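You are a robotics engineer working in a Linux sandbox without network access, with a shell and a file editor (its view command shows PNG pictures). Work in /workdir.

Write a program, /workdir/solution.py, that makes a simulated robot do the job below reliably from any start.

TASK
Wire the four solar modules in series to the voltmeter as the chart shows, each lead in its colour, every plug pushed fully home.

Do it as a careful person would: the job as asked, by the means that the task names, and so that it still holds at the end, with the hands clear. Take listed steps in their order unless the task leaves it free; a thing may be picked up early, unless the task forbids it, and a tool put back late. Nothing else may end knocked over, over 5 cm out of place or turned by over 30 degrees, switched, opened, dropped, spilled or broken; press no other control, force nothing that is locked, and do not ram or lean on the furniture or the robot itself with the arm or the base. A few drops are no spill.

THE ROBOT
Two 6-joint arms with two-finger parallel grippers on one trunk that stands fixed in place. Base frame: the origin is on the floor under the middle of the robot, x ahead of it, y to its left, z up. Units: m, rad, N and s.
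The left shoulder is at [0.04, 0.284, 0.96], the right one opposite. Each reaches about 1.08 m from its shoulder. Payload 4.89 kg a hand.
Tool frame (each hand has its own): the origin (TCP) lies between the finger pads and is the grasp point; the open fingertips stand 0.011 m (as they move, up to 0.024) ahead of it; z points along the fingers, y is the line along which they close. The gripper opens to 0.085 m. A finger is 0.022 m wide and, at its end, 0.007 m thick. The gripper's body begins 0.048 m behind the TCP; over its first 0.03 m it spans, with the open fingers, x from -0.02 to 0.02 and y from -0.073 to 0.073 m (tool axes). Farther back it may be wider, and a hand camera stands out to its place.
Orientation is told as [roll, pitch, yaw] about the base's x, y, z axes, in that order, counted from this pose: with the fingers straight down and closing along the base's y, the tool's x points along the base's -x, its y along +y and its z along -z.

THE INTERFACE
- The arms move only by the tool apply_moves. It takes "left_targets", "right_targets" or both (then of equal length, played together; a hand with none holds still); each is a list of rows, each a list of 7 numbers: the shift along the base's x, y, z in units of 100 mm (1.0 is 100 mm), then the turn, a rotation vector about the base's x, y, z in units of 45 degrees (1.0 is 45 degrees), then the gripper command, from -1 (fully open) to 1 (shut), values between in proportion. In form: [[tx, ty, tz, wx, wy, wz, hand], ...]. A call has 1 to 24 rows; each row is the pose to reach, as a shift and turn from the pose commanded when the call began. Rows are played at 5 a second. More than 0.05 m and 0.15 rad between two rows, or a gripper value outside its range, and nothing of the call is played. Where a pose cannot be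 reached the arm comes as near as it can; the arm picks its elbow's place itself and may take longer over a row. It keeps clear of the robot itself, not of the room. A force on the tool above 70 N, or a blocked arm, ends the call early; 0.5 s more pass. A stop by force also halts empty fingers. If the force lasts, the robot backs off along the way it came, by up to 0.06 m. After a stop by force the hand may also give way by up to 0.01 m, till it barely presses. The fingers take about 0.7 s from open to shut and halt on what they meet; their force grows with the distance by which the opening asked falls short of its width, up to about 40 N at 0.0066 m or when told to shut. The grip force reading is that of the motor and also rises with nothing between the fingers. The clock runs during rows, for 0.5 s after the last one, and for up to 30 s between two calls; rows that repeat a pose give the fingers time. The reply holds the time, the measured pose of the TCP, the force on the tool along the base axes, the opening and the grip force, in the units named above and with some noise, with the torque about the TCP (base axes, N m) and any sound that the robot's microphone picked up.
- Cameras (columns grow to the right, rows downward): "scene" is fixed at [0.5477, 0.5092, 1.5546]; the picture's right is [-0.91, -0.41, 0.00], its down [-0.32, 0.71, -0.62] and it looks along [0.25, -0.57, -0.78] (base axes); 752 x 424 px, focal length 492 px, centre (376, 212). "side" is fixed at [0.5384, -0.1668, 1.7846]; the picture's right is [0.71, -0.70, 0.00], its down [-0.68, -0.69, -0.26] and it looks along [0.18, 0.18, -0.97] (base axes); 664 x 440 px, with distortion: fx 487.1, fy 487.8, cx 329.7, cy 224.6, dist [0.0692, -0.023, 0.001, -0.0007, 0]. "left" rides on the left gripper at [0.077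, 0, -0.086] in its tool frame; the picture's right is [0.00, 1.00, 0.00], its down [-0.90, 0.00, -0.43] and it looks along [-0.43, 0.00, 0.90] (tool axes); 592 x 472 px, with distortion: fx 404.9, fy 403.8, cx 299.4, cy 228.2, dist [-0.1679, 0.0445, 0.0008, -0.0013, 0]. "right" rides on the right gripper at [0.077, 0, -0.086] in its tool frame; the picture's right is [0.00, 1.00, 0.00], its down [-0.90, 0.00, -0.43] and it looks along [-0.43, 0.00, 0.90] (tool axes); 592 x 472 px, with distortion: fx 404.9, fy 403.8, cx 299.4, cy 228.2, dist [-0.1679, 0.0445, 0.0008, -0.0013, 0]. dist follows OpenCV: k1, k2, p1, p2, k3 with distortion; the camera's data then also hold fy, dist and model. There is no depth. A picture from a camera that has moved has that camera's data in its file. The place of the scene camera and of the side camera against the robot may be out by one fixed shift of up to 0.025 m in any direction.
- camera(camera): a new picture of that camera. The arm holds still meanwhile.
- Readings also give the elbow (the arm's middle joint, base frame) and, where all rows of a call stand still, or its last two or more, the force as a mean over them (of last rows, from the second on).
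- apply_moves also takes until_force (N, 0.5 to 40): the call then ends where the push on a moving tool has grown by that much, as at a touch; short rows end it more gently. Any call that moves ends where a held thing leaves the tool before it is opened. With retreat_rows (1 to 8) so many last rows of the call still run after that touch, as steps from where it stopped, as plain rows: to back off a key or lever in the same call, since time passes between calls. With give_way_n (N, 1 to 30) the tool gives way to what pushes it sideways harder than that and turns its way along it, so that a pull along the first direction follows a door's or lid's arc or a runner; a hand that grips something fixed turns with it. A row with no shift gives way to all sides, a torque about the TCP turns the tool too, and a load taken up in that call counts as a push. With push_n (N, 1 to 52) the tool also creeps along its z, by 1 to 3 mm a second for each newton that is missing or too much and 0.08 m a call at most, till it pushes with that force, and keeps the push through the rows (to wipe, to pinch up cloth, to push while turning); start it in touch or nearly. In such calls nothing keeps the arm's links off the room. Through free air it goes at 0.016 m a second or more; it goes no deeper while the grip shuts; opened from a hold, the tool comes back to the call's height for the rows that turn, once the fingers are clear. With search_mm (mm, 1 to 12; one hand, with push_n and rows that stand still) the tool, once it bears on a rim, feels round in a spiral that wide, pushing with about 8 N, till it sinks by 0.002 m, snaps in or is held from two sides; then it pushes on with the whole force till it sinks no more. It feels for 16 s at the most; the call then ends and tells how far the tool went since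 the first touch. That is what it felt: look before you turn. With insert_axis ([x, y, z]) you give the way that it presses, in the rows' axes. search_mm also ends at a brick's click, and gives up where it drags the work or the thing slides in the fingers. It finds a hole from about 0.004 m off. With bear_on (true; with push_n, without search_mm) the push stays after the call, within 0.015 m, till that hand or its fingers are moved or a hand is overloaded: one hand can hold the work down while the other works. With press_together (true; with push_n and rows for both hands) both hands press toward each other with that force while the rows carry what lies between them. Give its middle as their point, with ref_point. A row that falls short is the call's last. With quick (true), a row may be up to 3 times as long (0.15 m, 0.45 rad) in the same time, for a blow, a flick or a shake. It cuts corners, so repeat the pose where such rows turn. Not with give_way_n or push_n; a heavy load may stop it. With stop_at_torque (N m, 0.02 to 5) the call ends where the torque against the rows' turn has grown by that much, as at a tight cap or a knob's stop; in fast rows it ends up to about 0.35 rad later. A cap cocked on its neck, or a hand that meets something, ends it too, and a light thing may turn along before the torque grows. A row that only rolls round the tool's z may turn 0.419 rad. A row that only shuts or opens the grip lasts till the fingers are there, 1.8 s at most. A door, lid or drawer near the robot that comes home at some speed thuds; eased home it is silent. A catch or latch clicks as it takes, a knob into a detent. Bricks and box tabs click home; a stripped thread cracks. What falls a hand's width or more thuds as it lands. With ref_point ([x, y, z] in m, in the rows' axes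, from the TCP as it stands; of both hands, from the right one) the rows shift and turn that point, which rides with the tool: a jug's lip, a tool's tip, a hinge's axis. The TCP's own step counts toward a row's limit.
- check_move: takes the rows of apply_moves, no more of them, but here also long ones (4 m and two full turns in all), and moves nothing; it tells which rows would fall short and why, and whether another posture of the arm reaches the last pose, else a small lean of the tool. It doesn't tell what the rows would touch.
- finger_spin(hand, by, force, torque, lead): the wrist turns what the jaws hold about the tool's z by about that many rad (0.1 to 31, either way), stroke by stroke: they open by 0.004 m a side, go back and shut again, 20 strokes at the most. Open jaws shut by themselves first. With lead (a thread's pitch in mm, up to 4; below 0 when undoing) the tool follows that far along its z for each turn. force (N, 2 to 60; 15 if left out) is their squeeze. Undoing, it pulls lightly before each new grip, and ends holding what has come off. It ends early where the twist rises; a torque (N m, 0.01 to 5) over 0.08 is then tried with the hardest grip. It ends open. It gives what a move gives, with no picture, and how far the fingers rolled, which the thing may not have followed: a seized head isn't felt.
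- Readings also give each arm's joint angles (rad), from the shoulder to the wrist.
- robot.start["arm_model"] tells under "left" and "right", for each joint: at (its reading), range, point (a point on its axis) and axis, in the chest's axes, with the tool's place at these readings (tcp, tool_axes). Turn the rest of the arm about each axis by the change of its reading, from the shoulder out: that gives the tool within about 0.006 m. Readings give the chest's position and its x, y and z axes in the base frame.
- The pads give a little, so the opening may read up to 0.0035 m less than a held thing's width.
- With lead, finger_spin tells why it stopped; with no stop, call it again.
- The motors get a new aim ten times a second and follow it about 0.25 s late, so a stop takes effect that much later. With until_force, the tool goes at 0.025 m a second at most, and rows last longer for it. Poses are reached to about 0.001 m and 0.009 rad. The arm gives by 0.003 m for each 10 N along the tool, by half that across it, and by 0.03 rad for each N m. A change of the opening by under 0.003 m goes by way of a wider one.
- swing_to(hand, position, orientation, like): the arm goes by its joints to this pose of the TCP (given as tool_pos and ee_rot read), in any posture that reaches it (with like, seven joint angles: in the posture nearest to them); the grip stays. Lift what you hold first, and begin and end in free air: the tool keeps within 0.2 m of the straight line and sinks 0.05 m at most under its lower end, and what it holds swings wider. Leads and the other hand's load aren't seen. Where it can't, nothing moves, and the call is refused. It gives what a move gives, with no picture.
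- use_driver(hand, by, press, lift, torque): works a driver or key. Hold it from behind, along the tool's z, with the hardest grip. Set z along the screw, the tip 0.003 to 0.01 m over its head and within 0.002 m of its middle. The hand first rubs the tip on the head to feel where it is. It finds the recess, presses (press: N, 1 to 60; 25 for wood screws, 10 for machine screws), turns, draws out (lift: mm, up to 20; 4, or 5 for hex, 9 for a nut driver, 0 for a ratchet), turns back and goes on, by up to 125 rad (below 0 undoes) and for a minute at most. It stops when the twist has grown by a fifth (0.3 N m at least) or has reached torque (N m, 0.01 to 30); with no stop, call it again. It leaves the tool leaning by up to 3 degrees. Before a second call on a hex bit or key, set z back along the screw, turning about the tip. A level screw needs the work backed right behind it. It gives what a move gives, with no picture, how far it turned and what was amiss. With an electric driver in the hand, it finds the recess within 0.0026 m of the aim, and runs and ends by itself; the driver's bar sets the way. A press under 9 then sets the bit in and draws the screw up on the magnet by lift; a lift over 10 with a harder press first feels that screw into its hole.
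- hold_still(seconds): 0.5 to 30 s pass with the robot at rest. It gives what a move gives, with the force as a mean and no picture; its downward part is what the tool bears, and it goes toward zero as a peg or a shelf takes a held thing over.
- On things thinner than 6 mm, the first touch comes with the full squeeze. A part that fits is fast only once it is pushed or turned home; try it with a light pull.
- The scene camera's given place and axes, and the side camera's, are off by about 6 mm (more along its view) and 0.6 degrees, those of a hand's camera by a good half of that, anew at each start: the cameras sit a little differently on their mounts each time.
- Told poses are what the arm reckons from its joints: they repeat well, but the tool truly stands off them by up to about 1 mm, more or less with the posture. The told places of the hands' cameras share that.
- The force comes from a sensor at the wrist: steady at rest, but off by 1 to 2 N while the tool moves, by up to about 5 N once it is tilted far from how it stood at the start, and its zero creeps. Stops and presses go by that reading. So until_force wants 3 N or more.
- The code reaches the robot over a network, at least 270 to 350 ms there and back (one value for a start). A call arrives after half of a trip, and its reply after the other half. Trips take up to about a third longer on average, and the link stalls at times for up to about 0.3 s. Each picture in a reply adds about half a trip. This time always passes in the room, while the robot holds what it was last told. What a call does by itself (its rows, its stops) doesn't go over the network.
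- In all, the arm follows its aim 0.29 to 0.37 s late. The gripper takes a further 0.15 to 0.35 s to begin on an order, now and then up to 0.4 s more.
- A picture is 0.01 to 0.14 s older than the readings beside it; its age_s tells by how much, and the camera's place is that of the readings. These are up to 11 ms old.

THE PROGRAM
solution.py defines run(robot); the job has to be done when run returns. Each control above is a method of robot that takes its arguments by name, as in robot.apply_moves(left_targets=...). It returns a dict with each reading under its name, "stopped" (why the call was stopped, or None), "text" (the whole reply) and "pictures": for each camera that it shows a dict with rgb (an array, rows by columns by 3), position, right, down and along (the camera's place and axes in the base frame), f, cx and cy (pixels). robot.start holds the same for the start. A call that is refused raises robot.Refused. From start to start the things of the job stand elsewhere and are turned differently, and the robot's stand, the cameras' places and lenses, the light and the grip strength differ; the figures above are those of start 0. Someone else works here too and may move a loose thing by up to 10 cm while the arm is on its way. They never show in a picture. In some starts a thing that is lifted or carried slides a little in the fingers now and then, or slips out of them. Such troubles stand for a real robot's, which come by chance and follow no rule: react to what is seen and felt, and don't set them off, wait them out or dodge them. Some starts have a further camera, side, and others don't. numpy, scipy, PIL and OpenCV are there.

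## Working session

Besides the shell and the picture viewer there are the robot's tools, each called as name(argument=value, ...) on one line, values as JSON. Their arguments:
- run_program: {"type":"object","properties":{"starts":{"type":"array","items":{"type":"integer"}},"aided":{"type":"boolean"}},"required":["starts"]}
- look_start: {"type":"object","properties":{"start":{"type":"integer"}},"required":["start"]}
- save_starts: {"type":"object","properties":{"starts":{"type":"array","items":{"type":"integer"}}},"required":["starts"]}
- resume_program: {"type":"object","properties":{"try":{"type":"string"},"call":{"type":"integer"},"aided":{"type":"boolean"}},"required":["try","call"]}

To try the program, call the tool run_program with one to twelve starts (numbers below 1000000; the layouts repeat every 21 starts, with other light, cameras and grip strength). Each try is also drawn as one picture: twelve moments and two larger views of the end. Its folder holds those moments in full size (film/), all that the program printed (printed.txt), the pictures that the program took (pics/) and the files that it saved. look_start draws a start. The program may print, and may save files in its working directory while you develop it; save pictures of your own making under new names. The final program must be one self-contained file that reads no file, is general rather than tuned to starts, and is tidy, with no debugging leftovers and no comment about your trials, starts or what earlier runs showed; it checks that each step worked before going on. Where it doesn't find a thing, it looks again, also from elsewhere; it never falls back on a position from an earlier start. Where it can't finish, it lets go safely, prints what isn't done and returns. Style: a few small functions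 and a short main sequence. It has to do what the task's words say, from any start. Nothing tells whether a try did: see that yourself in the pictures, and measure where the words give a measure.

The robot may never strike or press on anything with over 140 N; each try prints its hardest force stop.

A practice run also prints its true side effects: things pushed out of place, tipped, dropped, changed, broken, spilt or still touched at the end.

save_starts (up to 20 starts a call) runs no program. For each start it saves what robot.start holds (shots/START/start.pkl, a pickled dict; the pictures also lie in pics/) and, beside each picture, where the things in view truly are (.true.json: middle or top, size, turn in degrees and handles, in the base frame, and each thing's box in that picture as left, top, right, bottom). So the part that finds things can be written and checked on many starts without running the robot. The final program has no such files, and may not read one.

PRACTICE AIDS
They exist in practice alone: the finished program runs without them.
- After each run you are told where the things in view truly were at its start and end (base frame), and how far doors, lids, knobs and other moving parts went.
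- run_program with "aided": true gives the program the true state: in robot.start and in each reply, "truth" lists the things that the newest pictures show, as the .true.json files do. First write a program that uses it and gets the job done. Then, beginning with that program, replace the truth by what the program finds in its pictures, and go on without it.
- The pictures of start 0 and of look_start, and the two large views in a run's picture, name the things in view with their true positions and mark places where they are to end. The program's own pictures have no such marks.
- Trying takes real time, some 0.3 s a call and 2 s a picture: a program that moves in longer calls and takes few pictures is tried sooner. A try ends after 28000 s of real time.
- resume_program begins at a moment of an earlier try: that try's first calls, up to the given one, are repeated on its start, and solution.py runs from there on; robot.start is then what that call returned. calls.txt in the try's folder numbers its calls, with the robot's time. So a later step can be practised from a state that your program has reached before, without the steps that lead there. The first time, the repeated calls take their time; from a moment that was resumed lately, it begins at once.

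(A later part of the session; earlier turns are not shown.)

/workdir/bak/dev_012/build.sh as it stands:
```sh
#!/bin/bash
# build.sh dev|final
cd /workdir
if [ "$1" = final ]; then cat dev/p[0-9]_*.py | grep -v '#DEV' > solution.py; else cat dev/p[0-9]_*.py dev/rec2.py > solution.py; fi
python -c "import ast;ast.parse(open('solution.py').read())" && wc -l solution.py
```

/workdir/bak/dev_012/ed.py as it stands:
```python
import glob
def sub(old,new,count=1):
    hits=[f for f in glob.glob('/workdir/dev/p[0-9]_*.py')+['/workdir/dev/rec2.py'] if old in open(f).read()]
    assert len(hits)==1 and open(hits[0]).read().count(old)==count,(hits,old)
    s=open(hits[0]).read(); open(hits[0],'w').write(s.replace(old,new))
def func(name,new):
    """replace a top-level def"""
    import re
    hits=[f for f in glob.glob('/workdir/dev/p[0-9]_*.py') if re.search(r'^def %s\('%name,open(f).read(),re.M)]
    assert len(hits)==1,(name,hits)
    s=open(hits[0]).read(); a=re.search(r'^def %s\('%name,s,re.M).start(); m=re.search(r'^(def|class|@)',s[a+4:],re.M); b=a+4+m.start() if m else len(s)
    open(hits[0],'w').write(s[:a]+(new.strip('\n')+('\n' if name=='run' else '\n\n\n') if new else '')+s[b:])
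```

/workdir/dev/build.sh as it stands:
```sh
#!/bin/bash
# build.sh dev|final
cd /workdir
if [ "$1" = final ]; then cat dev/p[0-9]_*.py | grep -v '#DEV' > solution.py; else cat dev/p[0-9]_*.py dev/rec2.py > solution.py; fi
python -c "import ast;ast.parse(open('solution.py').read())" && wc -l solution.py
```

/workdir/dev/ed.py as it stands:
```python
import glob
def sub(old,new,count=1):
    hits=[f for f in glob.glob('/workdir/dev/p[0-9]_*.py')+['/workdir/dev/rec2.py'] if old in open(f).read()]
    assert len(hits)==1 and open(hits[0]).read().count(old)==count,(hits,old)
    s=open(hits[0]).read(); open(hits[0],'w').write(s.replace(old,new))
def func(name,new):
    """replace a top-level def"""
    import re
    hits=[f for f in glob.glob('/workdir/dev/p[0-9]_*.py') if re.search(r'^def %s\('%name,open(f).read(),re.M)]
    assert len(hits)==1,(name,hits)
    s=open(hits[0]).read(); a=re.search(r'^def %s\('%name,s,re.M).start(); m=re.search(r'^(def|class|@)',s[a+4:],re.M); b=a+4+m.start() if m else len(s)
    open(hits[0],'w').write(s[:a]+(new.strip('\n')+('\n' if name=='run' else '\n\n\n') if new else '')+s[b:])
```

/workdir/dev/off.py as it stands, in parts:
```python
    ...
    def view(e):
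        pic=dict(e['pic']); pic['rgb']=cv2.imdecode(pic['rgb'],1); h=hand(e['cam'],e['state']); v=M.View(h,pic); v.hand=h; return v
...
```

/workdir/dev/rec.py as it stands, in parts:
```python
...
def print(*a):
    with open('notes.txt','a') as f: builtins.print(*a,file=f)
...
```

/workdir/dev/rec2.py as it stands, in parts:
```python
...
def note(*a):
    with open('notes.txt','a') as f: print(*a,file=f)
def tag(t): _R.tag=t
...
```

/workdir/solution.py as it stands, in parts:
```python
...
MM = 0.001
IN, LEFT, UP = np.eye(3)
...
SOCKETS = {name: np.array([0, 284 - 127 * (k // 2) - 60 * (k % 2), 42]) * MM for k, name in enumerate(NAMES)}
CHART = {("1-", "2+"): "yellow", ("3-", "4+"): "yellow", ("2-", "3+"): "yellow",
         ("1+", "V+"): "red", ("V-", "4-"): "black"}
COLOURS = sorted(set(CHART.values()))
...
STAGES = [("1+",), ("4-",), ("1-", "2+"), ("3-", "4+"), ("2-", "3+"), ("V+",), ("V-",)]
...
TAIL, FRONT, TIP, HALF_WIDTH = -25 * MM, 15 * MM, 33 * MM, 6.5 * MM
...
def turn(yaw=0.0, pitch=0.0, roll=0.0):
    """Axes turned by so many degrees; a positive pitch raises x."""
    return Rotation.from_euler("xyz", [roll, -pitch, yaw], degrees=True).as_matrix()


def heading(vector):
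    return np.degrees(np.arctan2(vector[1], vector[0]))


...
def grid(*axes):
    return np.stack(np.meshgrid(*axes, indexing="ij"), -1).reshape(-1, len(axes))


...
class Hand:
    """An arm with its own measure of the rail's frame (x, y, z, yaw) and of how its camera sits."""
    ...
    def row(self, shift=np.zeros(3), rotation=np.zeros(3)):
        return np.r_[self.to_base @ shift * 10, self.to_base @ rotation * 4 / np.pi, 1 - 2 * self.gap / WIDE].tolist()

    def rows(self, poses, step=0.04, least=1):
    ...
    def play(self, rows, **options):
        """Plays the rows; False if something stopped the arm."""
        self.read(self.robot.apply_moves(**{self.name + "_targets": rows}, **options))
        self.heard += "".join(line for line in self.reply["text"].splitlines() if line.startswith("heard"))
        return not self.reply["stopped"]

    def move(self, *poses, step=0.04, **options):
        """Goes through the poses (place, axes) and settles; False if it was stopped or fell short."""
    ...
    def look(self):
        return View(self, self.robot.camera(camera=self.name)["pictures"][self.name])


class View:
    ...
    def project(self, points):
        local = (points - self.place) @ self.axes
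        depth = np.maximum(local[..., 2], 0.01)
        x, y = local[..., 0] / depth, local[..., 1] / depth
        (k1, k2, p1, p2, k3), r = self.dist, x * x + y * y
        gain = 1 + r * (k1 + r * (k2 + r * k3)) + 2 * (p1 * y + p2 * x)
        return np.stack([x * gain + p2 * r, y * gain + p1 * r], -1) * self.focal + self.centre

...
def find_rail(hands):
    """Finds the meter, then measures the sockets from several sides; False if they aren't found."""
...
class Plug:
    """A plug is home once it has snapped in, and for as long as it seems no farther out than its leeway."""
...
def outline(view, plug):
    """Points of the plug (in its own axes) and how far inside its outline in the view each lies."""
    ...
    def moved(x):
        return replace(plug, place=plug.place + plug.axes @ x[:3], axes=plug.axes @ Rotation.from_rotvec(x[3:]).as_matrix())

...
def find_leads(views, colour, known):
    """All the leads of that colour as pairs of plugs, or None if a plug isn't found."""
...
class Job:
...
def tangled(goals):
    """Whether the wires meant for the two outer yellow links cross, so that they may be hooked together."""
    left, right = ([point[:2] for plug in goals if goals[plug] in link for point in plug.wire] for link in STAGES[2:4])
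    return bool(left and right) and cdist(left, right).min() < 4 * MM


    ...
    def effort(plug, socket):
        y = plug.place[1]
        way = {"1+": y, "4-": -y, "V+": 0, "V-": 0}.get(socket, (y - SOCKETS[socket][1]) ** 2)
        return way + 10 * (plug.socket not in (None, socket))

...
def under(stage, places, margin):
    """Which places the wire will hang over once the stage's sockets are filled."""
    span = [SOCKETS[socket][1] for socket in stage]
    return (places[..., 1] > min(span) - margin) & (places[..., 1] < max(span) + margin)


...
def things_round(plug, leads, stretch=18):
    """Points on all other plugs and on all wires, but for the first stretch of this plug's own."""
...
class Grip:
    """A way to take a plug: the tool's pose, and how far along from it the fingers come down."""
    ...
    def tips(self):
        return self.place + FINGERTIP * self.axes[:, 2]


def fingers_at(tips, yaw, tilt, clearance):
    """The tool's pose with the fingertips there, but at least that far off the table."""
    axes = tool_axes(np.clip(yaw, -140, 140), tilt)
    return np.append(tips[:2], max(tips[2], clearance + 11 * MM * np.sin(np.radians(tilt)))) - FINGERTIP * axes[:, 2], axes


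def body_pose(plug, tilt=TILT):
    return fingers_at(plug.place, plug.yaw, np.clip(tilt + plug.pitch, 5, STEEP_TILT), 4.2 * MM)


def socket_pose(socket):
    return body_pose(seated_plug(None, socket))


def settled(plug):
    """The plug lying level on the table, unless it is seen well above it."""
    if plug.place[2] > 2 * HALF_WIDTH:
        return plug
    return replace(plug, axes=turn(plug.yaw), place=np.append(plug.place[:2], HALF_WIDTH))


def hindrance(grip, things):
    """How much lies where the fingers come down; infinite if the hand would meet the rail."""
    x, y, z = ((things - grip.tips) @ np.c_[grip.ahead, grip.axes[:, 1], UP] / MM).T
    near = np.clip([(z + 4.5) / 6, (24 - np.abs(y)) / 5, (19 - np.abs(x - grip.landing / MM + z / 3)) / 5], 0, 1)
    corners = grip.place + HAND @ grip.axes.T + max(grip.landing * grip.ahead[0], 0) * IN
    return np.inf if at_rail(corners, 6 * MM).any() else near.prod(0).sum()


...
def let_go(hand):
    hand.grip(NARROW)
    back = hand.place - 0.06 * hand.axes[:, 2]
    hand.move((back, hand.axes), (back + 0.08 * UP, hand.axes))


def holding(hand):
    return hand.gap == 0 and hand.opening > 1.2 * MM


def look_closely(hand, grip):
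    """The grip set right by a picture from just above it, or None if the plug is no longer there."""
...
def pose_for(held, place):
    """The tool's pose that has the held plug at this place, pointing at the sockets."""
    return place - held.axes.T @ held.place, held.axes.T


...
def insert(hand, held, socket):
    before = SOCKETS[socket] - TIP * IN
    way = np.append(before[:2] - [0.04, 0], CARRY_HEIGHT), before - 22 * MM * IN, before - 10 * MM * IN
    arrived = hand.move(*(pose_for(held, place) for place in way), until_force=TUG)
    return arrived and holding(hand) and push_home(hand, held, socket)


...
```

```bash
cd /workdir && cat > tmp/tidy.py <<'E'
import sys; sys.path.insert(0,'dev')
from ed import sub, func

sub('''Places are given in the rail's frame: its origin is on the table below the middle of the
sockets, x points into the sockets, y to the left and z up.
''','''The hand cameras first measure the sockets. Then, plug by plug, they look the table over, and a
hand takes the next plug to its socket and pushes it in until it snaps.

Places are given in the frame of the rail that holds the modules: its origin is on the table below
the middle of the sockets, x points into the sockets, y to the left and z up.
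''')
sub('''WIDE, NARROW, FINGERTIP = 0.085, 0.026, 0.0237
TILT, STEEP_TILT, CARRY_HEIGHT, TUG, MAX_STEPS = 20, 32, 0.068, 9, 30
# Points on the outline of the narrowly opened hand and its camera, in the tool's axes.
HAND = np.array([[x * a, y * b, z] for x, y, z in [(11, 21, 24), (12, 23, -6), (14, 36, -21), (20, 62, -48), (38, 70, -96)]
                 for a in (1, -1) for b in np.linspace(-1, 1, 9)] + [[100, 40, -86], [100, -40, -86]]) * MM
''','''# The gripper's openings, and the fingertips and the wrist along the tool's z.
WIDE, NARROW = 0.085, 0.026
FINGERTIP, WRIST, ARM_REACH = 0.0237, -0.242, 0.905
# Points on the outline of the narrowly opened hand and its camera, in the tool's axes.
HAND_SECTIONS = [(11, 21, 24), (12, 23, -6), (14, 36, -21), (20, 62, -48), (38, 70, -96)]
HAND = np.array([[x * a, y * b, z] for x, y, z in HAND_SECTIONS for a in (1, -1) for b in np.linspace(-1, 1, 9)]
                + [[100, 40, -86], [100, -40, -86]]) * MM
# The fingers lean by so many degrees to keep the hand off the modules.
TILT, STEEP_TILT = 20, 32
# A carried plug goes no farther once its wire tugs with so many newtons.
TUG = 9
CARRY_HEIGHT, MAX_STEPS = 0.068, 30
''')
sub('''        wrist = place - 0.242 * axes[:, 2]
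        reach = np.linalg.norm((wrist @ self.to_base.T + self.frame[:3])[..., :2] - self.pivot, axis=-1) / 0.905
''','''        wrist = place + WRIST * axes[:, 2]
        reach = np.linalg.norm((wrist @ self.to_base.T + self.frame[:3])[..., :2] - self.pivot, axis=-1) / ARM_REACH
''')
sub('''    def rows(self, poses, step=0.04, least=1):
''','''    def rows(self, poses, step=0.04, least=1):
        """Rows that lead in straight lines through the poses (place, axes)."""
''')
sub('''"""Goes through the poses (place, axes) and settles;''','''"""Goes through the poses and settles;''')
sub('''    inner = np.array([[x, 0, 6] for x in (-9, -4.5, 0, 4.5, 9)] + [[-19, 0, 3.5], [-23, 0, 2.7], [-28, 0, 1.5], [-33, 0, 0]]
''','''    # Points in the plug with their depth under its surface, and points round it.
    inner = np.array([[x, 0, 6] for x in (-9, -4.5, 0, 4.5, 9)]
                     + [[-19, 0, 3.5], [-23, 0, 2.7], [-28, 0, 1.5], [-33, 0, 0]]
''')
sub('''    ring = corners[cv2.convexHull(np.float32(view.project(plug.place + corners @ plug.axes.T)), returnPoints=False)[:, 0]]
''','''    ring = corners[cv2.convexHull(np.float32(view.project(plug.points(corners))), returnPoints=False)[:, 0]]
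''')
sub('''    points, wanted = np.vstack([rim, np.outer([-20, -22, -24], IN) * MM]), np.r_[np.full(len(rim), 2.2), 3.3, 3.0, 2.6] * MM
    seen = view.inside(plug.colour, plug.place + points * [1.2, 1.7, 1.7] @ plug.axes.T)[1]
''','''    points = np.vstack([rim, np.outer([-20, -22, -24], IN) * MM])
    wanted = np.r_[np.full(len(rim), 2.2), 3.3, 3.0, 2.6] * MM
    seen = view.inside(plug.colour, plug.points(points * [1.2, 1.7, 1.7]))[1]
''')
sub('''    def along(self, distances):
''','''    def points(self, local):
        return self.place + local @ self.axes.T

    def along(self, distances):
''')
sub('''        return replace(plug, place=plug.place + plug.axes @ x[:3], axes=plug.axes @ Rotation.from_rotvec(x[3:]).as_matrix())
''','''        return replace(plug, place=plug.points(x[:3]), axes=plug.axes @ Rotation.from_rotvec(x[3:]).as_matrix())
''')
sub('''guess.place + points @ guess.axes.T''','''guess.points(points)''')
sub('''        x = least_squares(misfit, x, args=([outline(view, moved(x)) for view in views], softness), x_scale=doubt, max_nfev=20).x
''','''        outlines = [outline(view, moved(x)) for view in views]
        x = least_squares(misfit, x, args=(outlines, softness), x_scale=doubt, max_nfev=20).x
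''')
sub('''            found[colour] = found[colour] or find_leads(views, colour, [lead for lead in known if lead[0].colour == colour])
''','''            found[colour] = found[colour] or find_leads(views, colour, of_colour(known, colour))
''')
sub('''def sockets_for(colour):
''','''def of_colour(leads, colour):
    return [lead for lead in leads if lead[0].colour == colour]


def sockets_for(colour):
''')
sub('''    goals = {}
    for colour in COLOURS:
        choices = [dict(zip(sum(ends, ()), sockets_for(colour)))
                   for order in itertools.permutations(lead for lead in leads if lead[0].colour == colour)
                   for ends in itertools.product(*((lead, lead[::-1]) for lead in order))]
        goals.update(min(choices, key=lambda choice: sum(map(effort, choice, choice.values())) + 0.05 * tangled(choice)))
''','''    def total_effort(choice):
        return sum(effort(plug, socket) for plug, socket in choice.items()) + 0.05 * tangled(choice)

    goals = {}
    for colour in COLOURS:
        choices = [dict(zip(sum(ends, ()), sockets_for(colour)))
                   for order in itertools.permutations(of_colour(leads, colour))
                   for ends in itertools.product(*((lead, lead[::-1]) for lead in order))]
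        goals.update(min(choices, key=total_effort))
''')
sub('''    points = []
    for lead in leads:
''','''    points, top = [], grid(range(-20, 30, 5), [-5, 5], [5]) * MM
    for lead in leads:
''')
sub('''        points += [wire] + [end.place + grid(range(-20, 30, 5), [-5, 5], [5]) * MM @ end.axes.T for end in lead if end is not plug]
''','''        points += [wire] + [end.points(top) for end in lead if end is not plug]
''')
sub('''    cost += sum(3 * under(stage, spots, 0.062) for stage in itertools.takewhile(lambda stage: socket not in stage, STAGES))
''','''    for stage in itertools.takewhile(lambda stage: socket not in stage, STAGES):
        cost += 3 * under(stage, spots, 0.062)
''')
sub('''    return np.append(tips[:2], max(tips[2], clearance + 11 * MM * np.sin(np.radians(tilt)))) - FINGERTIP * axes[:, 2], axes
''','''    height = max(tips[2], clearance + 11 * MM * np.sin(np.radians(tilt)))
    return np.append(tips[:2], height) - FINGERTIP * axes[:, 2], axes
''')
func('choose_grip','''
def body_grips(plug, leads):
    """Ways to take the plug by its body; the fingers may slide along it to push other wires off."""
    if abs(plug.yaw) < 140 and abs(plug.pitch) < 35 and plug.place[2] > -4 * MM:
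        things = things_round(plug, leads)
        for landing, tilt in itertools.product(np.arange(-60, 60, 5) * MM, (TILT, STEEP_TILT)):
            grip = Grip(settled(plug), *body_pose(settled(plug), tilt), landing=landing)
            yield replace(grip, cost=hindrance(grip, things) + 33 * abs(landing) + (landing > 0) + 3 * (tilt > TILT))


def wire_grips(plug, leads):
    """Ways to take the plug's wire, to tow the plug out of a bad place."""
    for k in range(3, min(len(plug.wire) - 2, 40)):
        point, way, chord = plug.wire[k], plug.wire[k - 2] - plug.wire[k + 2], plug.place - plug.wire[k]
        if point[2] > -3 * MM and 12 * MM < np.linalg.norm(way[:2]) < 20 * MM:
            towed = Plug(plug.colour, np.append(plug.place[:2], max(point[2], 2 * MM) + 4 * MM), turn(heading(chord)))
            grip = Grip(towed, *fingers_at(point - 5 * MM * UP, heading(way), TILT, -MM), on_wire=True)
            yield replace(grip, cost=2 * hindrance(grip, things_round(plug, leads, k + 18)) + 5 + k / 4)


def choose_grip(hands, plug, leads, failures):
    """The best way to take the plug, shunning places where a grip has failed; None if there is none."""
    def cost(grip):
        return grip.cost + 4 * sum(np.linalg.norm(grip.place - place) < 15 * MM for place in failures)

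    if plug.socket:
        return Grip(plug, *body_pose(plug))
    grips = [*body_grips(plug, leads), *wire_grips(plug, leads)]
    return min((grip for grip in grips if grip.cost < np.inf and able_hands(hands, grip)), key=cost, default=None)


def able_hands(hands, grip):
    return [hand for hand in hands if hand.stretch(grip.place, grip.axes) <= 1]
''')
func('pick','''
def pick(hand, grip):
    """Grips the plug; gives it in the tool's frame, or None if the hand hasn't got it."""
    hand.gap = NARROW
    if not hand.move((grip.place + 0.16 * UP, grip.axes), (grip.place + 0.08 * UP, grip.axes)):
        return None
    if not (grip.on_wire or grip.plug.socket):
        grip = look_closely(hand, grip)
    if not grip:
        return None
    plug, axes, landing = grip.plug, grip.axes, grip.place + grip.landing * grip.ahead
'''.replace('def pick(hand, grip):','def pick(hand, grip, things):').replace('Grips the plug; gives it','Grips the plug and lifts it; gives it')+'''    hand.move((landing - 0.07 * axes[:, 2], axes), (landing, axes), (grip.place, axes), step=0.01, until_force=7)
    if np.linalg.norm(hand.place - grip.place) < 4 * MM:
        hand.grip(0)
    note("  grip", hand.opening, ((hand.place - grip.place) / MM).round(1), hand.force.round(1)) #DEV
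    if not (holding(hand) and (hand.opening < 6 * MM if grip.on_wire else 11 * MM < hand.opening < 15 * MM)):
        tag("badgrip"); hand.look() #DEV
        return None
    # Shutting on the plug's body centres it between the fingers.
    in_hand = (plug.place - hand.place) @ hand.axes * [1, grip.on_wire, 1]
    held = Plug(plug.colour, in_hand, axes.T @ turn(plug.yaw, plug.pitch))
    lift(hand, grip, held, things)
    return held


def lift(hand, grip, held, things):
    """Raises the gripped plug clear of the rail, first drawing it back from a socket or from under a wire."""
    plug, axes = grip.plug, grip.axes
    over_pin = np.abs((things - plug.along(25 * MM)) @ plug.axes - 0.03 * UP) < [12 * MM, 7 * MM, 0.03]
    if plug.socket or grip.landing < 0 or over_pin.all(1).any():
        note("  draw back") #DEV
        hand.move((hand.place - 0.03 * grip.ahead, axes), step=0.005)
    elif grip.on_wire:
        hand.move((hand.place + 6 * MM * UP, axes))
    x, _, z = hand.point(held.place)
    raised = hand.place + (CARRY_HEIGHT - z) * UP
    hand.move((raised, axes), (raised - max(x + 0.06, 0) * IN, axes), until_force=TUG)
''')
sub('''    def stretch(self, place, axes):
''','''    def point(self, local):
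        return self.place + self.axes @ local

    def stretch(self, place, axes):
''')
sub('''        hand.move((hand.place - ((hand.place + hand.axes @ held.place)[2] - HALF_WIDTH - MM) * UP, hand.axes), until_force=6)
''','''        drop = hand.point(held.place)[2] - HALF_WIDTH - MM
        hand.move((hand.place - drop * UP, hand.axes), until_force=6)
'''.replace('drop','height'))
func('push_home','''
def pin_depth(hand, held):
    return hand.point(held.along(TIP))[0]


def enter(hand, held, socket):
    """Sets the pin into the socket, feeling round for the hole if it meets the rim."""
    inside = pose_for(held, SOCKETS[socket] + (7 * MM - TIP) * IN)
    if not hand.move(inside, step=0.0015, until_force=8) and holding(hand):
        note("  touched", round(pin_depth(hand, held) / MM, 1), hand.force.round(1)) #DEV
        hand.play([hand.row()], push_n=15, search_mm=7, insert_axis=(hand.to_base @ IN).tolist(),
                  ref_point=(hand.to_base @ hand.axes @ held.along(TIP)).tolist())


def regrip(hand, held, socket):
    """Lets the half inserted plug straighten itself and grips it anew."""
    plug = Plug(held.colour, SOCKETS[socket] + (min(pin_depth(hand, held), 16 * MM) - TIP) * IN, np.eye(3))
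    place, axes = body_pose(plug)
    hand.grip(0.018)
    hand.move((place - 2 * MM * IN, axes), step=0.003)
    hand.grip(0)
    held.place, held.axes = (plug.place - hand.place) @ axes, axes.T


def push_home(hand, held, socket):
    """Pushes the plug in until it snaps, with a new grip if it jams; if it won't go, draws it out and gives False."""
    hand.heard = ""
    enter(hand, held, socket)
    for attempt in range(4):
        if pin_depth(hand, held) < 4 * MM or not holding(hand):
            break
        if attempt:
            regrip(hand, held, socket)
        beyond = hand.place + (30 * MM - pin_depth(hand, held)) * IN
        hand.move((beyond, hand.axes), step=0.0015, until_force=float(np.clip(PUSH + hand.force[0], 3, PUSH)))
        note("  push", np.round([pin_depth(hand, held) / MM, attempt], 1), hand.force.round(1), "snap" in hand.heard) #DEV
        if hand.heard.rfind("snap") > hand.heard.rfind("pop"):
            return True
    out = hand.place - (pin_depth(hand, held) + 22 * MM) * IN
    hand.move((out, hand.axes), (hand.place + [-0.06, 0, 0.026], hand.axes), step=0.01)
    return False
''')
sub('''# A carried plug goes no farther once its wire tugs with so many newtons.
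TUG = 9
''','''# The most newtons to pull on a wire with, and to push a plug home with.
TUG, PUSH = 9, 24
''')
sub('''def insert(hand, held, socket):
''','''def insert(hand, held, socket):
    """Carries the held plug to its socket and plugs it in; False if it isn't home."""
''')
sub('''    able = [hand for hand in hands if hand.stretch(grip.place, grip.axes) <= 1]
    hand = min(able, key=lambda hand: max(hand.stretch(grip.place, grip.axes), hand.stretch(*socket_pose(job.socket))))
    direct = job.action == "insert" and not grip.on_wire and hand.stretch(*socket_pose(job.socket)) <= 1
''','''    able, at_socket = able_hands(hands, grip), socket_pose(job.socket)
    hand = min(able, key=lambda hand: max(hand.stretch(grip.place, grip.axes), hand.stretch(*at_socket)))
    direct = job.action == "insert" and not grip.on_wire and hand.stretch(*at_socket) <= 1
''')
sub('''np.append((hand.place + hand.axes @ held.place)[:2], HALF_WIDTH)''','''np.append(hand.point(held.place)[:2], HALF_WIDTH)''')
sub('''        known = leads + [lead for lead in known if all(lead[0].colour != other[0].colour for other in leads)]
''','''        known = leads + [lead for lead in known if not of_colour(leads, lead[0].colour)]
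''')
sub('''        if not job or not (grip or moved) or step == MAX_STEPS:
''','''        if not links_missing(leads) or not (grip or moved) or step == MAX_STEPS:
''')
sub('''def wire_up(hands, leads):
''','''def links_missing(leads):
    done = [{plug.socket for plug in lead if plug.home} for lead in leads]
    return [link for link in CHART if set(link) not in done]


def wire_up(hands, leads):
''')
func('run','''
def run(robot):
    hands, leads = [Hand(robot, "left", 1), Hand(robot, "right", -1)], []
    try:
        if find_rail(hands):
            wire_up(hands, leads)
        else:
            print("The sockets were not found.")
    except robot.Refused as refusal:
        print("A move was refused:", refusal)
        for hand in hands:
            let_go(hand)
    for link in links_missing(leads):
        print(f"Not done: the {CHART[link]} lead from {link[0]} to {link[1]}.")
''')
E
python tmp/tidy.py && dev/build.sh final && awk 'length>120{print FNR": "length": "$0}' solution.py; sed -n 1,60p solution.py; sed -n '/^class Grip/,$p' solution.py
```

```text
867 solution.py
"""Wires four solar modules in series to the voltmeter.

The hand cameras first measure the sockets. Then, plug by plug, they look the table over, and a
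hand takes the next plug to its socket and pushes it in until it snaps.

Places are given in the frame of the rail that holds the modules: its origin is on the table below
the middle of the sockets, x points into the sockets, y to the left and z up.
"""
import itertools
from dataclasses import dataclass, replace
from functools import cached_property

import cv2
import numpy as np
from scipy import ndimage
from scipy.optimize import least_squares
from scipy.spatial.distance import cdist
from scipy.spatial.transform import Rotation

MM = 0.001
IN, LEFT, UP = np.eye(3)

# The sockets from left to right, and the chart.
NAMES = ["1+", "1-", "2+", "2-", "V+", "V-", "3+", "3-", "4+", "4-"]
SOCKETS = {name: np.array([0, 284 - 127 * (k // 2) - 60 * (k % 2), 42]) * MM for k, name in enumerate(NAMES)}
CHART = {("1-", "2+"): "yellow", ("3-", "4+"): "yellow", ("2-", "3+"): "yellow",
         ("1+", "V+"): "red", ("V-", "4-"): "black"}
COLOURS = sorted(set(CHART.values()))
# The order of work: wires that cross others come last.
STAGES = [("1+",), ("4-",), ("1-", "2+"), ("3-", "4+"), ("2-", "3+"), ("V+",), ("V-",)]
# A lead drawn out to here cannot reach the wire between the first two modules.
FAR_SPOT = np.array([-0.22, -0.48, 0])
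DISC_RADIUS, METER_MIDDLE, RAIL_END = 8.5 * MM, np.array([24, 0, 36]) * MM, 0.33

# A plug, along its axis from the middle of its body.
TAIL, FRONT, TIP, HALF_WIDTH = -25 * MM, 15 * MM, 33 * MM, 6.5 * MM
WIRE_LENGTH = 0.39

# The gripper's openings, and the fingertips and the wrist along the tool's z.
WIDE, NARROW = 0.085, 0.026
FINGERTIP, WRIST, ARM_REACH = 0.0237, -0.242, 0.905
# Points on the outline of the narrowly opened hand and its camera, in the tool's axes.
HAND_SECTIONS = [(11, 21, 24), (12, 23, -6), (14, 36, -21), (20, 62, -48), (38, 70, -96)]
HAND = np.array([[x * a, y * b, z] for x, y, z in HAND_SECTIONS for a in (1, -1) for b in np.linspace(-1, 1, 9)]
                + [[100, 40, -86], [100, -40, -86]]) * MM
# The fingers lean by so many degrees to keep the hand off the modules.
TILT, STEEP_TILT = 20, 32
# The most newtons to pull on a wire with, and to push a plug home with.
TUG, PUSH = 9, 24
CARRY_HEIGHT, MAX_STEPS = 0.068, 30

# Poses of the left hand to look from: x, y, z, yaw, tilt, roll. Each round over the table ends with the hands apart.
RAIL_LOOKS = [(-0.13, 0.15, 0.17, 0, 20), (-0.08, 0.2, 0.09, -30, 20), (-0.08, 0.15, 0.1, 0, 50),
              (-0.07, 0.15, 0.1, 30, 25, -25), (-0.05, 0.2, 0.12)]
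TABLE_LOOKS = [[(-0.25, 0.12, 0.36), (-0.12, 0.2, 0.3, 0, -10), (-0.18, 0.34, 0.35, 0, -8)],
               [(-0.16, 0.11, 0.28, 0, -12), (-0.26, 0.38, 0.3)],
               [(-0.38, 0.15, 0.3, 0, 5), (-0.3, 0.4, 0.36, 0, -20)]]


def unit(vectors):
class Grip:
    """A way to take a plug: the tool's pose, and how far along from it the fingers come down."""
    plug: Plug
    place: np.ndarray
    axes: np.ndarray
    on_wire: bool = False
    landing: float = 0.0
    cost: float = 0.0

    @property
    def ahead(self):
        return np.cross(self.axes[:, 1], UP)

    @property
    def tips(self):
        return self.place + FINGERTIP * self.axes[:, 2]


def fingers_at(tips, yaw, tilt, clearance):
    """The tool's pose with the fingertips there, but at least that far off the table."""
    axes = tool_axes(np.clip(yaw, -140, 140), tilt)
    height = max(tips[2], clearance + 11 * MM * np.sin(np.radians(tilt)))
    return np.append(tips[:2], height) - FINGERTIP * axes[:, 2], axes


def body_pose(plug, tilt=TILT):
    return fingers_at(plug.place, plug.yaw, np.clip(tilt + plug.pitch, 5, STEEP_TILT), 4.2 * MM)


def socket_pose(socket):
    return body_pose(seated_plug(None, socket))


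def settled(plug):
    """The plug lying level on the table, unless it is seen well above it."""
    if plug.place[2] > 2 * HALF_WIDTH:
        return plug
    return replace(plug, axes=turn(plug.yaw), place=np.append(plug.place[:2], HALF_WIDTH))


def hindrance(grip, things):
    """How much lies where the fingers come down; infinite if the hand would meet the rail."""
    x, y, z = ((things - grip.tips) @ np.c_[grip.ahead, grip.axes[:, 1], UP] / MM).T
    near = np.clip([(z + 4.5) / 6, (24 - np.abs(y)) / 5, (19 - np.abs(x - grip.landing / MM + z / 3)) / 5], 0, 1)
    corners = grip.place + HAND @ grip.axes.T + max(grip.landing * grip.ahead[0], 0) * IN
    return np.inf if at_rail(corners, 6 * MM).any() else near.prod(0).sum()


def body_grips(plug, leads):
    """Ways to take the plug by its body; the fingers may slide along it to push other wires off."""
    if abs(plug.yaw) < 140 and abs(plug.pitch) < 35 and plug.place[2] > -4 * MM:
        things = things_round(plug, leads)
        for landing, tilt in itertools.product(np.arange(-60, 60, 5) * MM, (TILT, STEEP_TILT)):
            grip = Grip(settled(plug), *body_pose(settled(plug), tilt), landing=landing)
            yield replace(grip, cost=hindrance(grip, things) + 33 * abs(landing) + (landing > 0) + 3 * (tilt > TILT))


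def wire_grips(plug, leads):
    """Ways to take the plug's wire, to tow the plug out of a bad place."""
    for k in range(3, min(len(plug.wire) - 2, 40)):
        point, way, chord = plug.wire[k], plug.wire[k - 2] - plug.wire[k + 2], plug.place - plug.wire[k]
        if point[2] > -3 * MM and 12 * MM < np.linalg.norm(way[:2]) < 20 * MM:
            towed = Plug(plug.colour, np.append(plug.place[:2], max(point[2], 2 * MM) + 4 * MM), turn(heading(chord)))
            grip = Grip(towed, *fingers_at(point - 5 * MM * UP, heading(way), TILT, -MM), on_wire=True)
            yield replace(grip, cost=2 * hindrance(grip, things_round(plug, leads, k + 18)) + 5 + k / 4)


def choose_grip(hands, plug, leads, failures):
    """The best way to take the plug, shunning places where a grip has failed; None if there is none."""
    def cost(grip):
        return grip.cost + 4 * sum(np.linalg.norm(grip.place - place) < 15 * MM for place in failures)

    if plug.socket:
        return Grip(plug, *body_pose(plug))
    grips = [*body_grips(plug, leads), *wire_grips(plug, leads)]
    return min((grip for grip in grips if grip.cost < np.inf and able_hands(hands, grip)), key=cost, default=None)


def able_hands(hands, grip):
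    return [hand for hand in hands if hand.stretch(grip.place, grip.axes) <= 1]


def let_go(hand):
    hand.grip(NARROW)
    back = hand.place - 0.06 * hand.axes[:, 2]
    hand.move((back, hand.axes), (back + 0.08 * UP, hand.axes))


def holding(hand):
    return hand.gap == 0 and hand.opening > 1.2 * MM


def look_closely(hand, grip):
    """The grip set right by a picture from just above it, or None if the plug is no longer there."""
    view = hand.look()
    plug = fit_plug([view], grip.plug, doubt=(3, 4, 0.1, 0.1, 0.1, 8))
    depth, seen = view.inside(plug.colour, plug.along(np.arange(-20, 13, 2) * MM))
    if np.mean(seen & (depth < MM)) > 0.3:
        return None
    swing = turn(plug.yaw - grip.plug.yaw)
    return replace(grip, plug=plug, place=plug.place + swing @ (grip.place - grip.plug.place), axes=swing @ grip.axes)


def pick(hand, grip, things):
    """Grips the plug and lifts it; gives it in the tool's frame, or None if the hand hasn't got it."""
    hand.gap = NARROW
    if not hand.move((grip.place + 0.16 * UP, grip.axes), (grip.place + 0.08 * UP, grip.axes)):
        return None
    if not (grip.on_wire or grip.plug.socket):
        grip = look_closely(hand, grip)
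    if not grip:
        return None
    plug, axes, landing = grip.plug, grip.axes, grip.place + grip.landing * grip.ahead
    hand.move((landing - 0.07 * axes[:, 2], axes), (landing, axes), (grip.place, axes), step=0.01, until_force=7)
    if np.linalg.norm(hand.place - grip.place) < 4 * MM:
        hand.grip(0)
    if not (holding(hand) and (hand.opening < 6 * MM if grip.on_wire else 11 * MM < hand.opening < 15 * MM)):
        return None
    # Shutting on the plug's body centres it between the fingers.
    in_hand = (plug.place - hand.place) @ hand.axes * [1, grip.on_wire, 1]
    held = Plug(plug.colour, in_hand, axes.T @ turn(plug.yaw, plug.pitch))
    lift(hand, grip, held, things)
    return held


def lift(hand, grip, held, things):
    """Raises the gripped plug clear of the rail, first drawing it back from a socket or from under a wire."""
    plug, axes = grip.plug, grip.axes
    over_pin = np.abs((things - plug.along(25 * MM)) @ plug.axes - 0.03 * UP) < [12 * MM, 7 * MM, 0.03]
    if plug.socket or grip.landing < 0 or over_pin.all(1).any():
        hand.move((hand.place - 0.03 * grip.ahead, axes), step=0.005)
    elif grip.on_wire:
        hand.move((hand.place + 6 * MM * UP, axes))
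    x, _, z = hand.point(held.place)
    raised = hand.place + (CARRY_HEIGHT - z) * UP
    hand.move((raised, axes), (raised - max(x + 0.06, 0) * IN, axes), until_force=TUG)


def pose_for(held, place):
    """The tool's pose that has the held plug at this place, pointing at the sockets."""
    return place - held.axes.T @ held.place, held.axes.T


def lay_down(hand, held, spot):
    """Takes the held plug to the spot, or as far as its wire lets it, and sets it down."""
    hand.move(pose_for(held, np.append(spot[:2], CARRY_HEIGHT)), until_force=TUG)
    if holding(hand):
        height = hand.point(held.place)[2] - HALF_WIDTH - MM
        hand.move((hand.place - height * UP, hand.axes), until_force=6)


def pin_depth(hand, held):
    return hand.point(held.along(TIP))[0]


def enter(hand, held, socket):
    """Sets the pin into the socket, feeling round for the hole if it meets the rim."""
    inside = pose_for(held, SOCKETS[socket] + (7 * MM - TIP) * IN)
    if not hand.move(inside, step=0.0015, until_force=8) and holding(hand):
        hand.play([hand.row()], push_n=15, search_mm=7, insert_axis=(hand.to_base @ IN).tolist(),
                  ref_point=(hand.to_base @ hand.axes @ held.along(TIP)).tolist())


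def regrip(hand, held, socket):
    """Lets the half inserted plug straighten itself and grips it anew."""
    plug = Plug(held.colour, SOCKETS[socket] + (min(pin_depth(hand, held), 16 * MM) - TIP) * IN, np.eye(3))
    place, axes = body_pose(plug)
    hand.grip(0.018)
    hand.move((place - 2 * MM * IN, axes), step=0.003)
    hand.grip(0)
    held.place, held.axes = (plug.place - hand.place) @ axes, axes.T


def push_home(hand, held, socket):
    """Pushes the plug in until it snaps, with a new grip if it jams; if it won't go, draws it out and gives False."""
    hand.heard = ""
    enter(hand, held, socket)
    for attempt in range(4):
        if pin_depth(hand, held) < 4 * MM or not holding(hand):
            break
        if attempt:
            regrip(hand, held, socket)
        beyond = hand.place + (30 * MM - pin_depth(hand, held)) * IN
        hand.move((beyond, hand.axes), step=0.0015, until_force=float(np.clip(PUSH + hand.force[0], 3, PUSH)))
        if hand.heard.rfind("snap") > hand.heard.rfind("pop"):
            return True
    out = hand.place - (pin_depth(hand, held) + 22 * MM) * IN
    hand.move((out, hand.axes), (hand.place + [-0.06, 0, 0.026], hand.axes), step=0.01)
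    return False


def insert(hand, held, socket):
    """Carries the held plug to its socket and plugs it in; False if it isn't home."""
    before = SOCKETS[socket] - TIP * IN
    way = np.append(before[:2] - [0.04, 0], CARRY_HEIGHT), before - 22 * MM * IN, before - 10 * MM * IN
    arrived = hand.move(*(pose_for(held, place) for place in way), until_force=TUG)
    return arrived and holding(hand) and push_home(hand, held, socket)


def handle(hands, leads, job, grip):
    """Takes the plug to its socket, or else to a free spot; gives it as it should be now, or None if it wasn't got."""
    able, at_socket = able_hands(hands, grip), socket_pose(job.socket)
    hand = min(able, key=lambda hand: max(hand.stretch(grip.place, grip.axes), hand.stretch(*at_socket)))
    direct = job.action == "insert" and not grip.on_wire and hand.stretch(*at_socket) <= 1
    if not direct:
        hand = min(able, key=lambda hand: free_spot(hand, hands, job, leads)[1])
    held, moved = pick(hand, grip, things_round(job.plug, leads)), None
    if held and holding(hand) and direct and insert(hand, held, job.socket):
        moved = seated_plug(held.colour, job.socket)
    elif held:
        if holding(hand):
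            lay_down(hand, held, free_spot(hand, hands, job, leads)[0])
        moved = Plug(held.colour, np.append(hand.point(held.place)[:2], HALF_WIDTH), np.eye(3))
    let_go(hand)
    return moved


def links_missing(leads):
    done = [{plug.socket for plug in lead if plug.home} for lead in leads]
    return [link for link in CHART if set(link) not in done]


def wire_up(hands, leads):
    """Looks and moves one plug, over and over; leads is kept as it was last seen."""
    known, failures, moved = [], [], True
    for step in range(MAX_STEPS + 1):
        leads[:] = survey(hands, known, thorough=not moved)
        known = leads + [lead for lead in known if not of_colour(leads, lead[0].colour)]
        job = next_job(assign(leads))
        grip = job and choose_grip(hands, job.plug, leads, failures)
        if not links_missing(leads) or not (grip or moved) or step == MAX_STEPS:
            return
        moved = grip and handle(hands, leads, job, grip)
        if moved:
            known = [(moved, mate_of(job.plug, leads)) if job.plug in lead else lead for lead in known]
        elif grip:
            failures.append(grip.place)


def run(robot):
    hands, leads = [Hand(robot, "left", 1), Hand(robot, "right", -1)], []
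    try:
        if find_rail(hands):
            wire_up(hands, leads)
        else:
            print("The sockets were not found.")
    except robot.Refused as refusal:
        print("A move was refused:", refusal)
        for hand in hands:
            let_go(hand)
    for link in links_missing(leads):
        print(f"Not done: the {CHART[link]} lead from {link[0]} to {link[1]}.")
```

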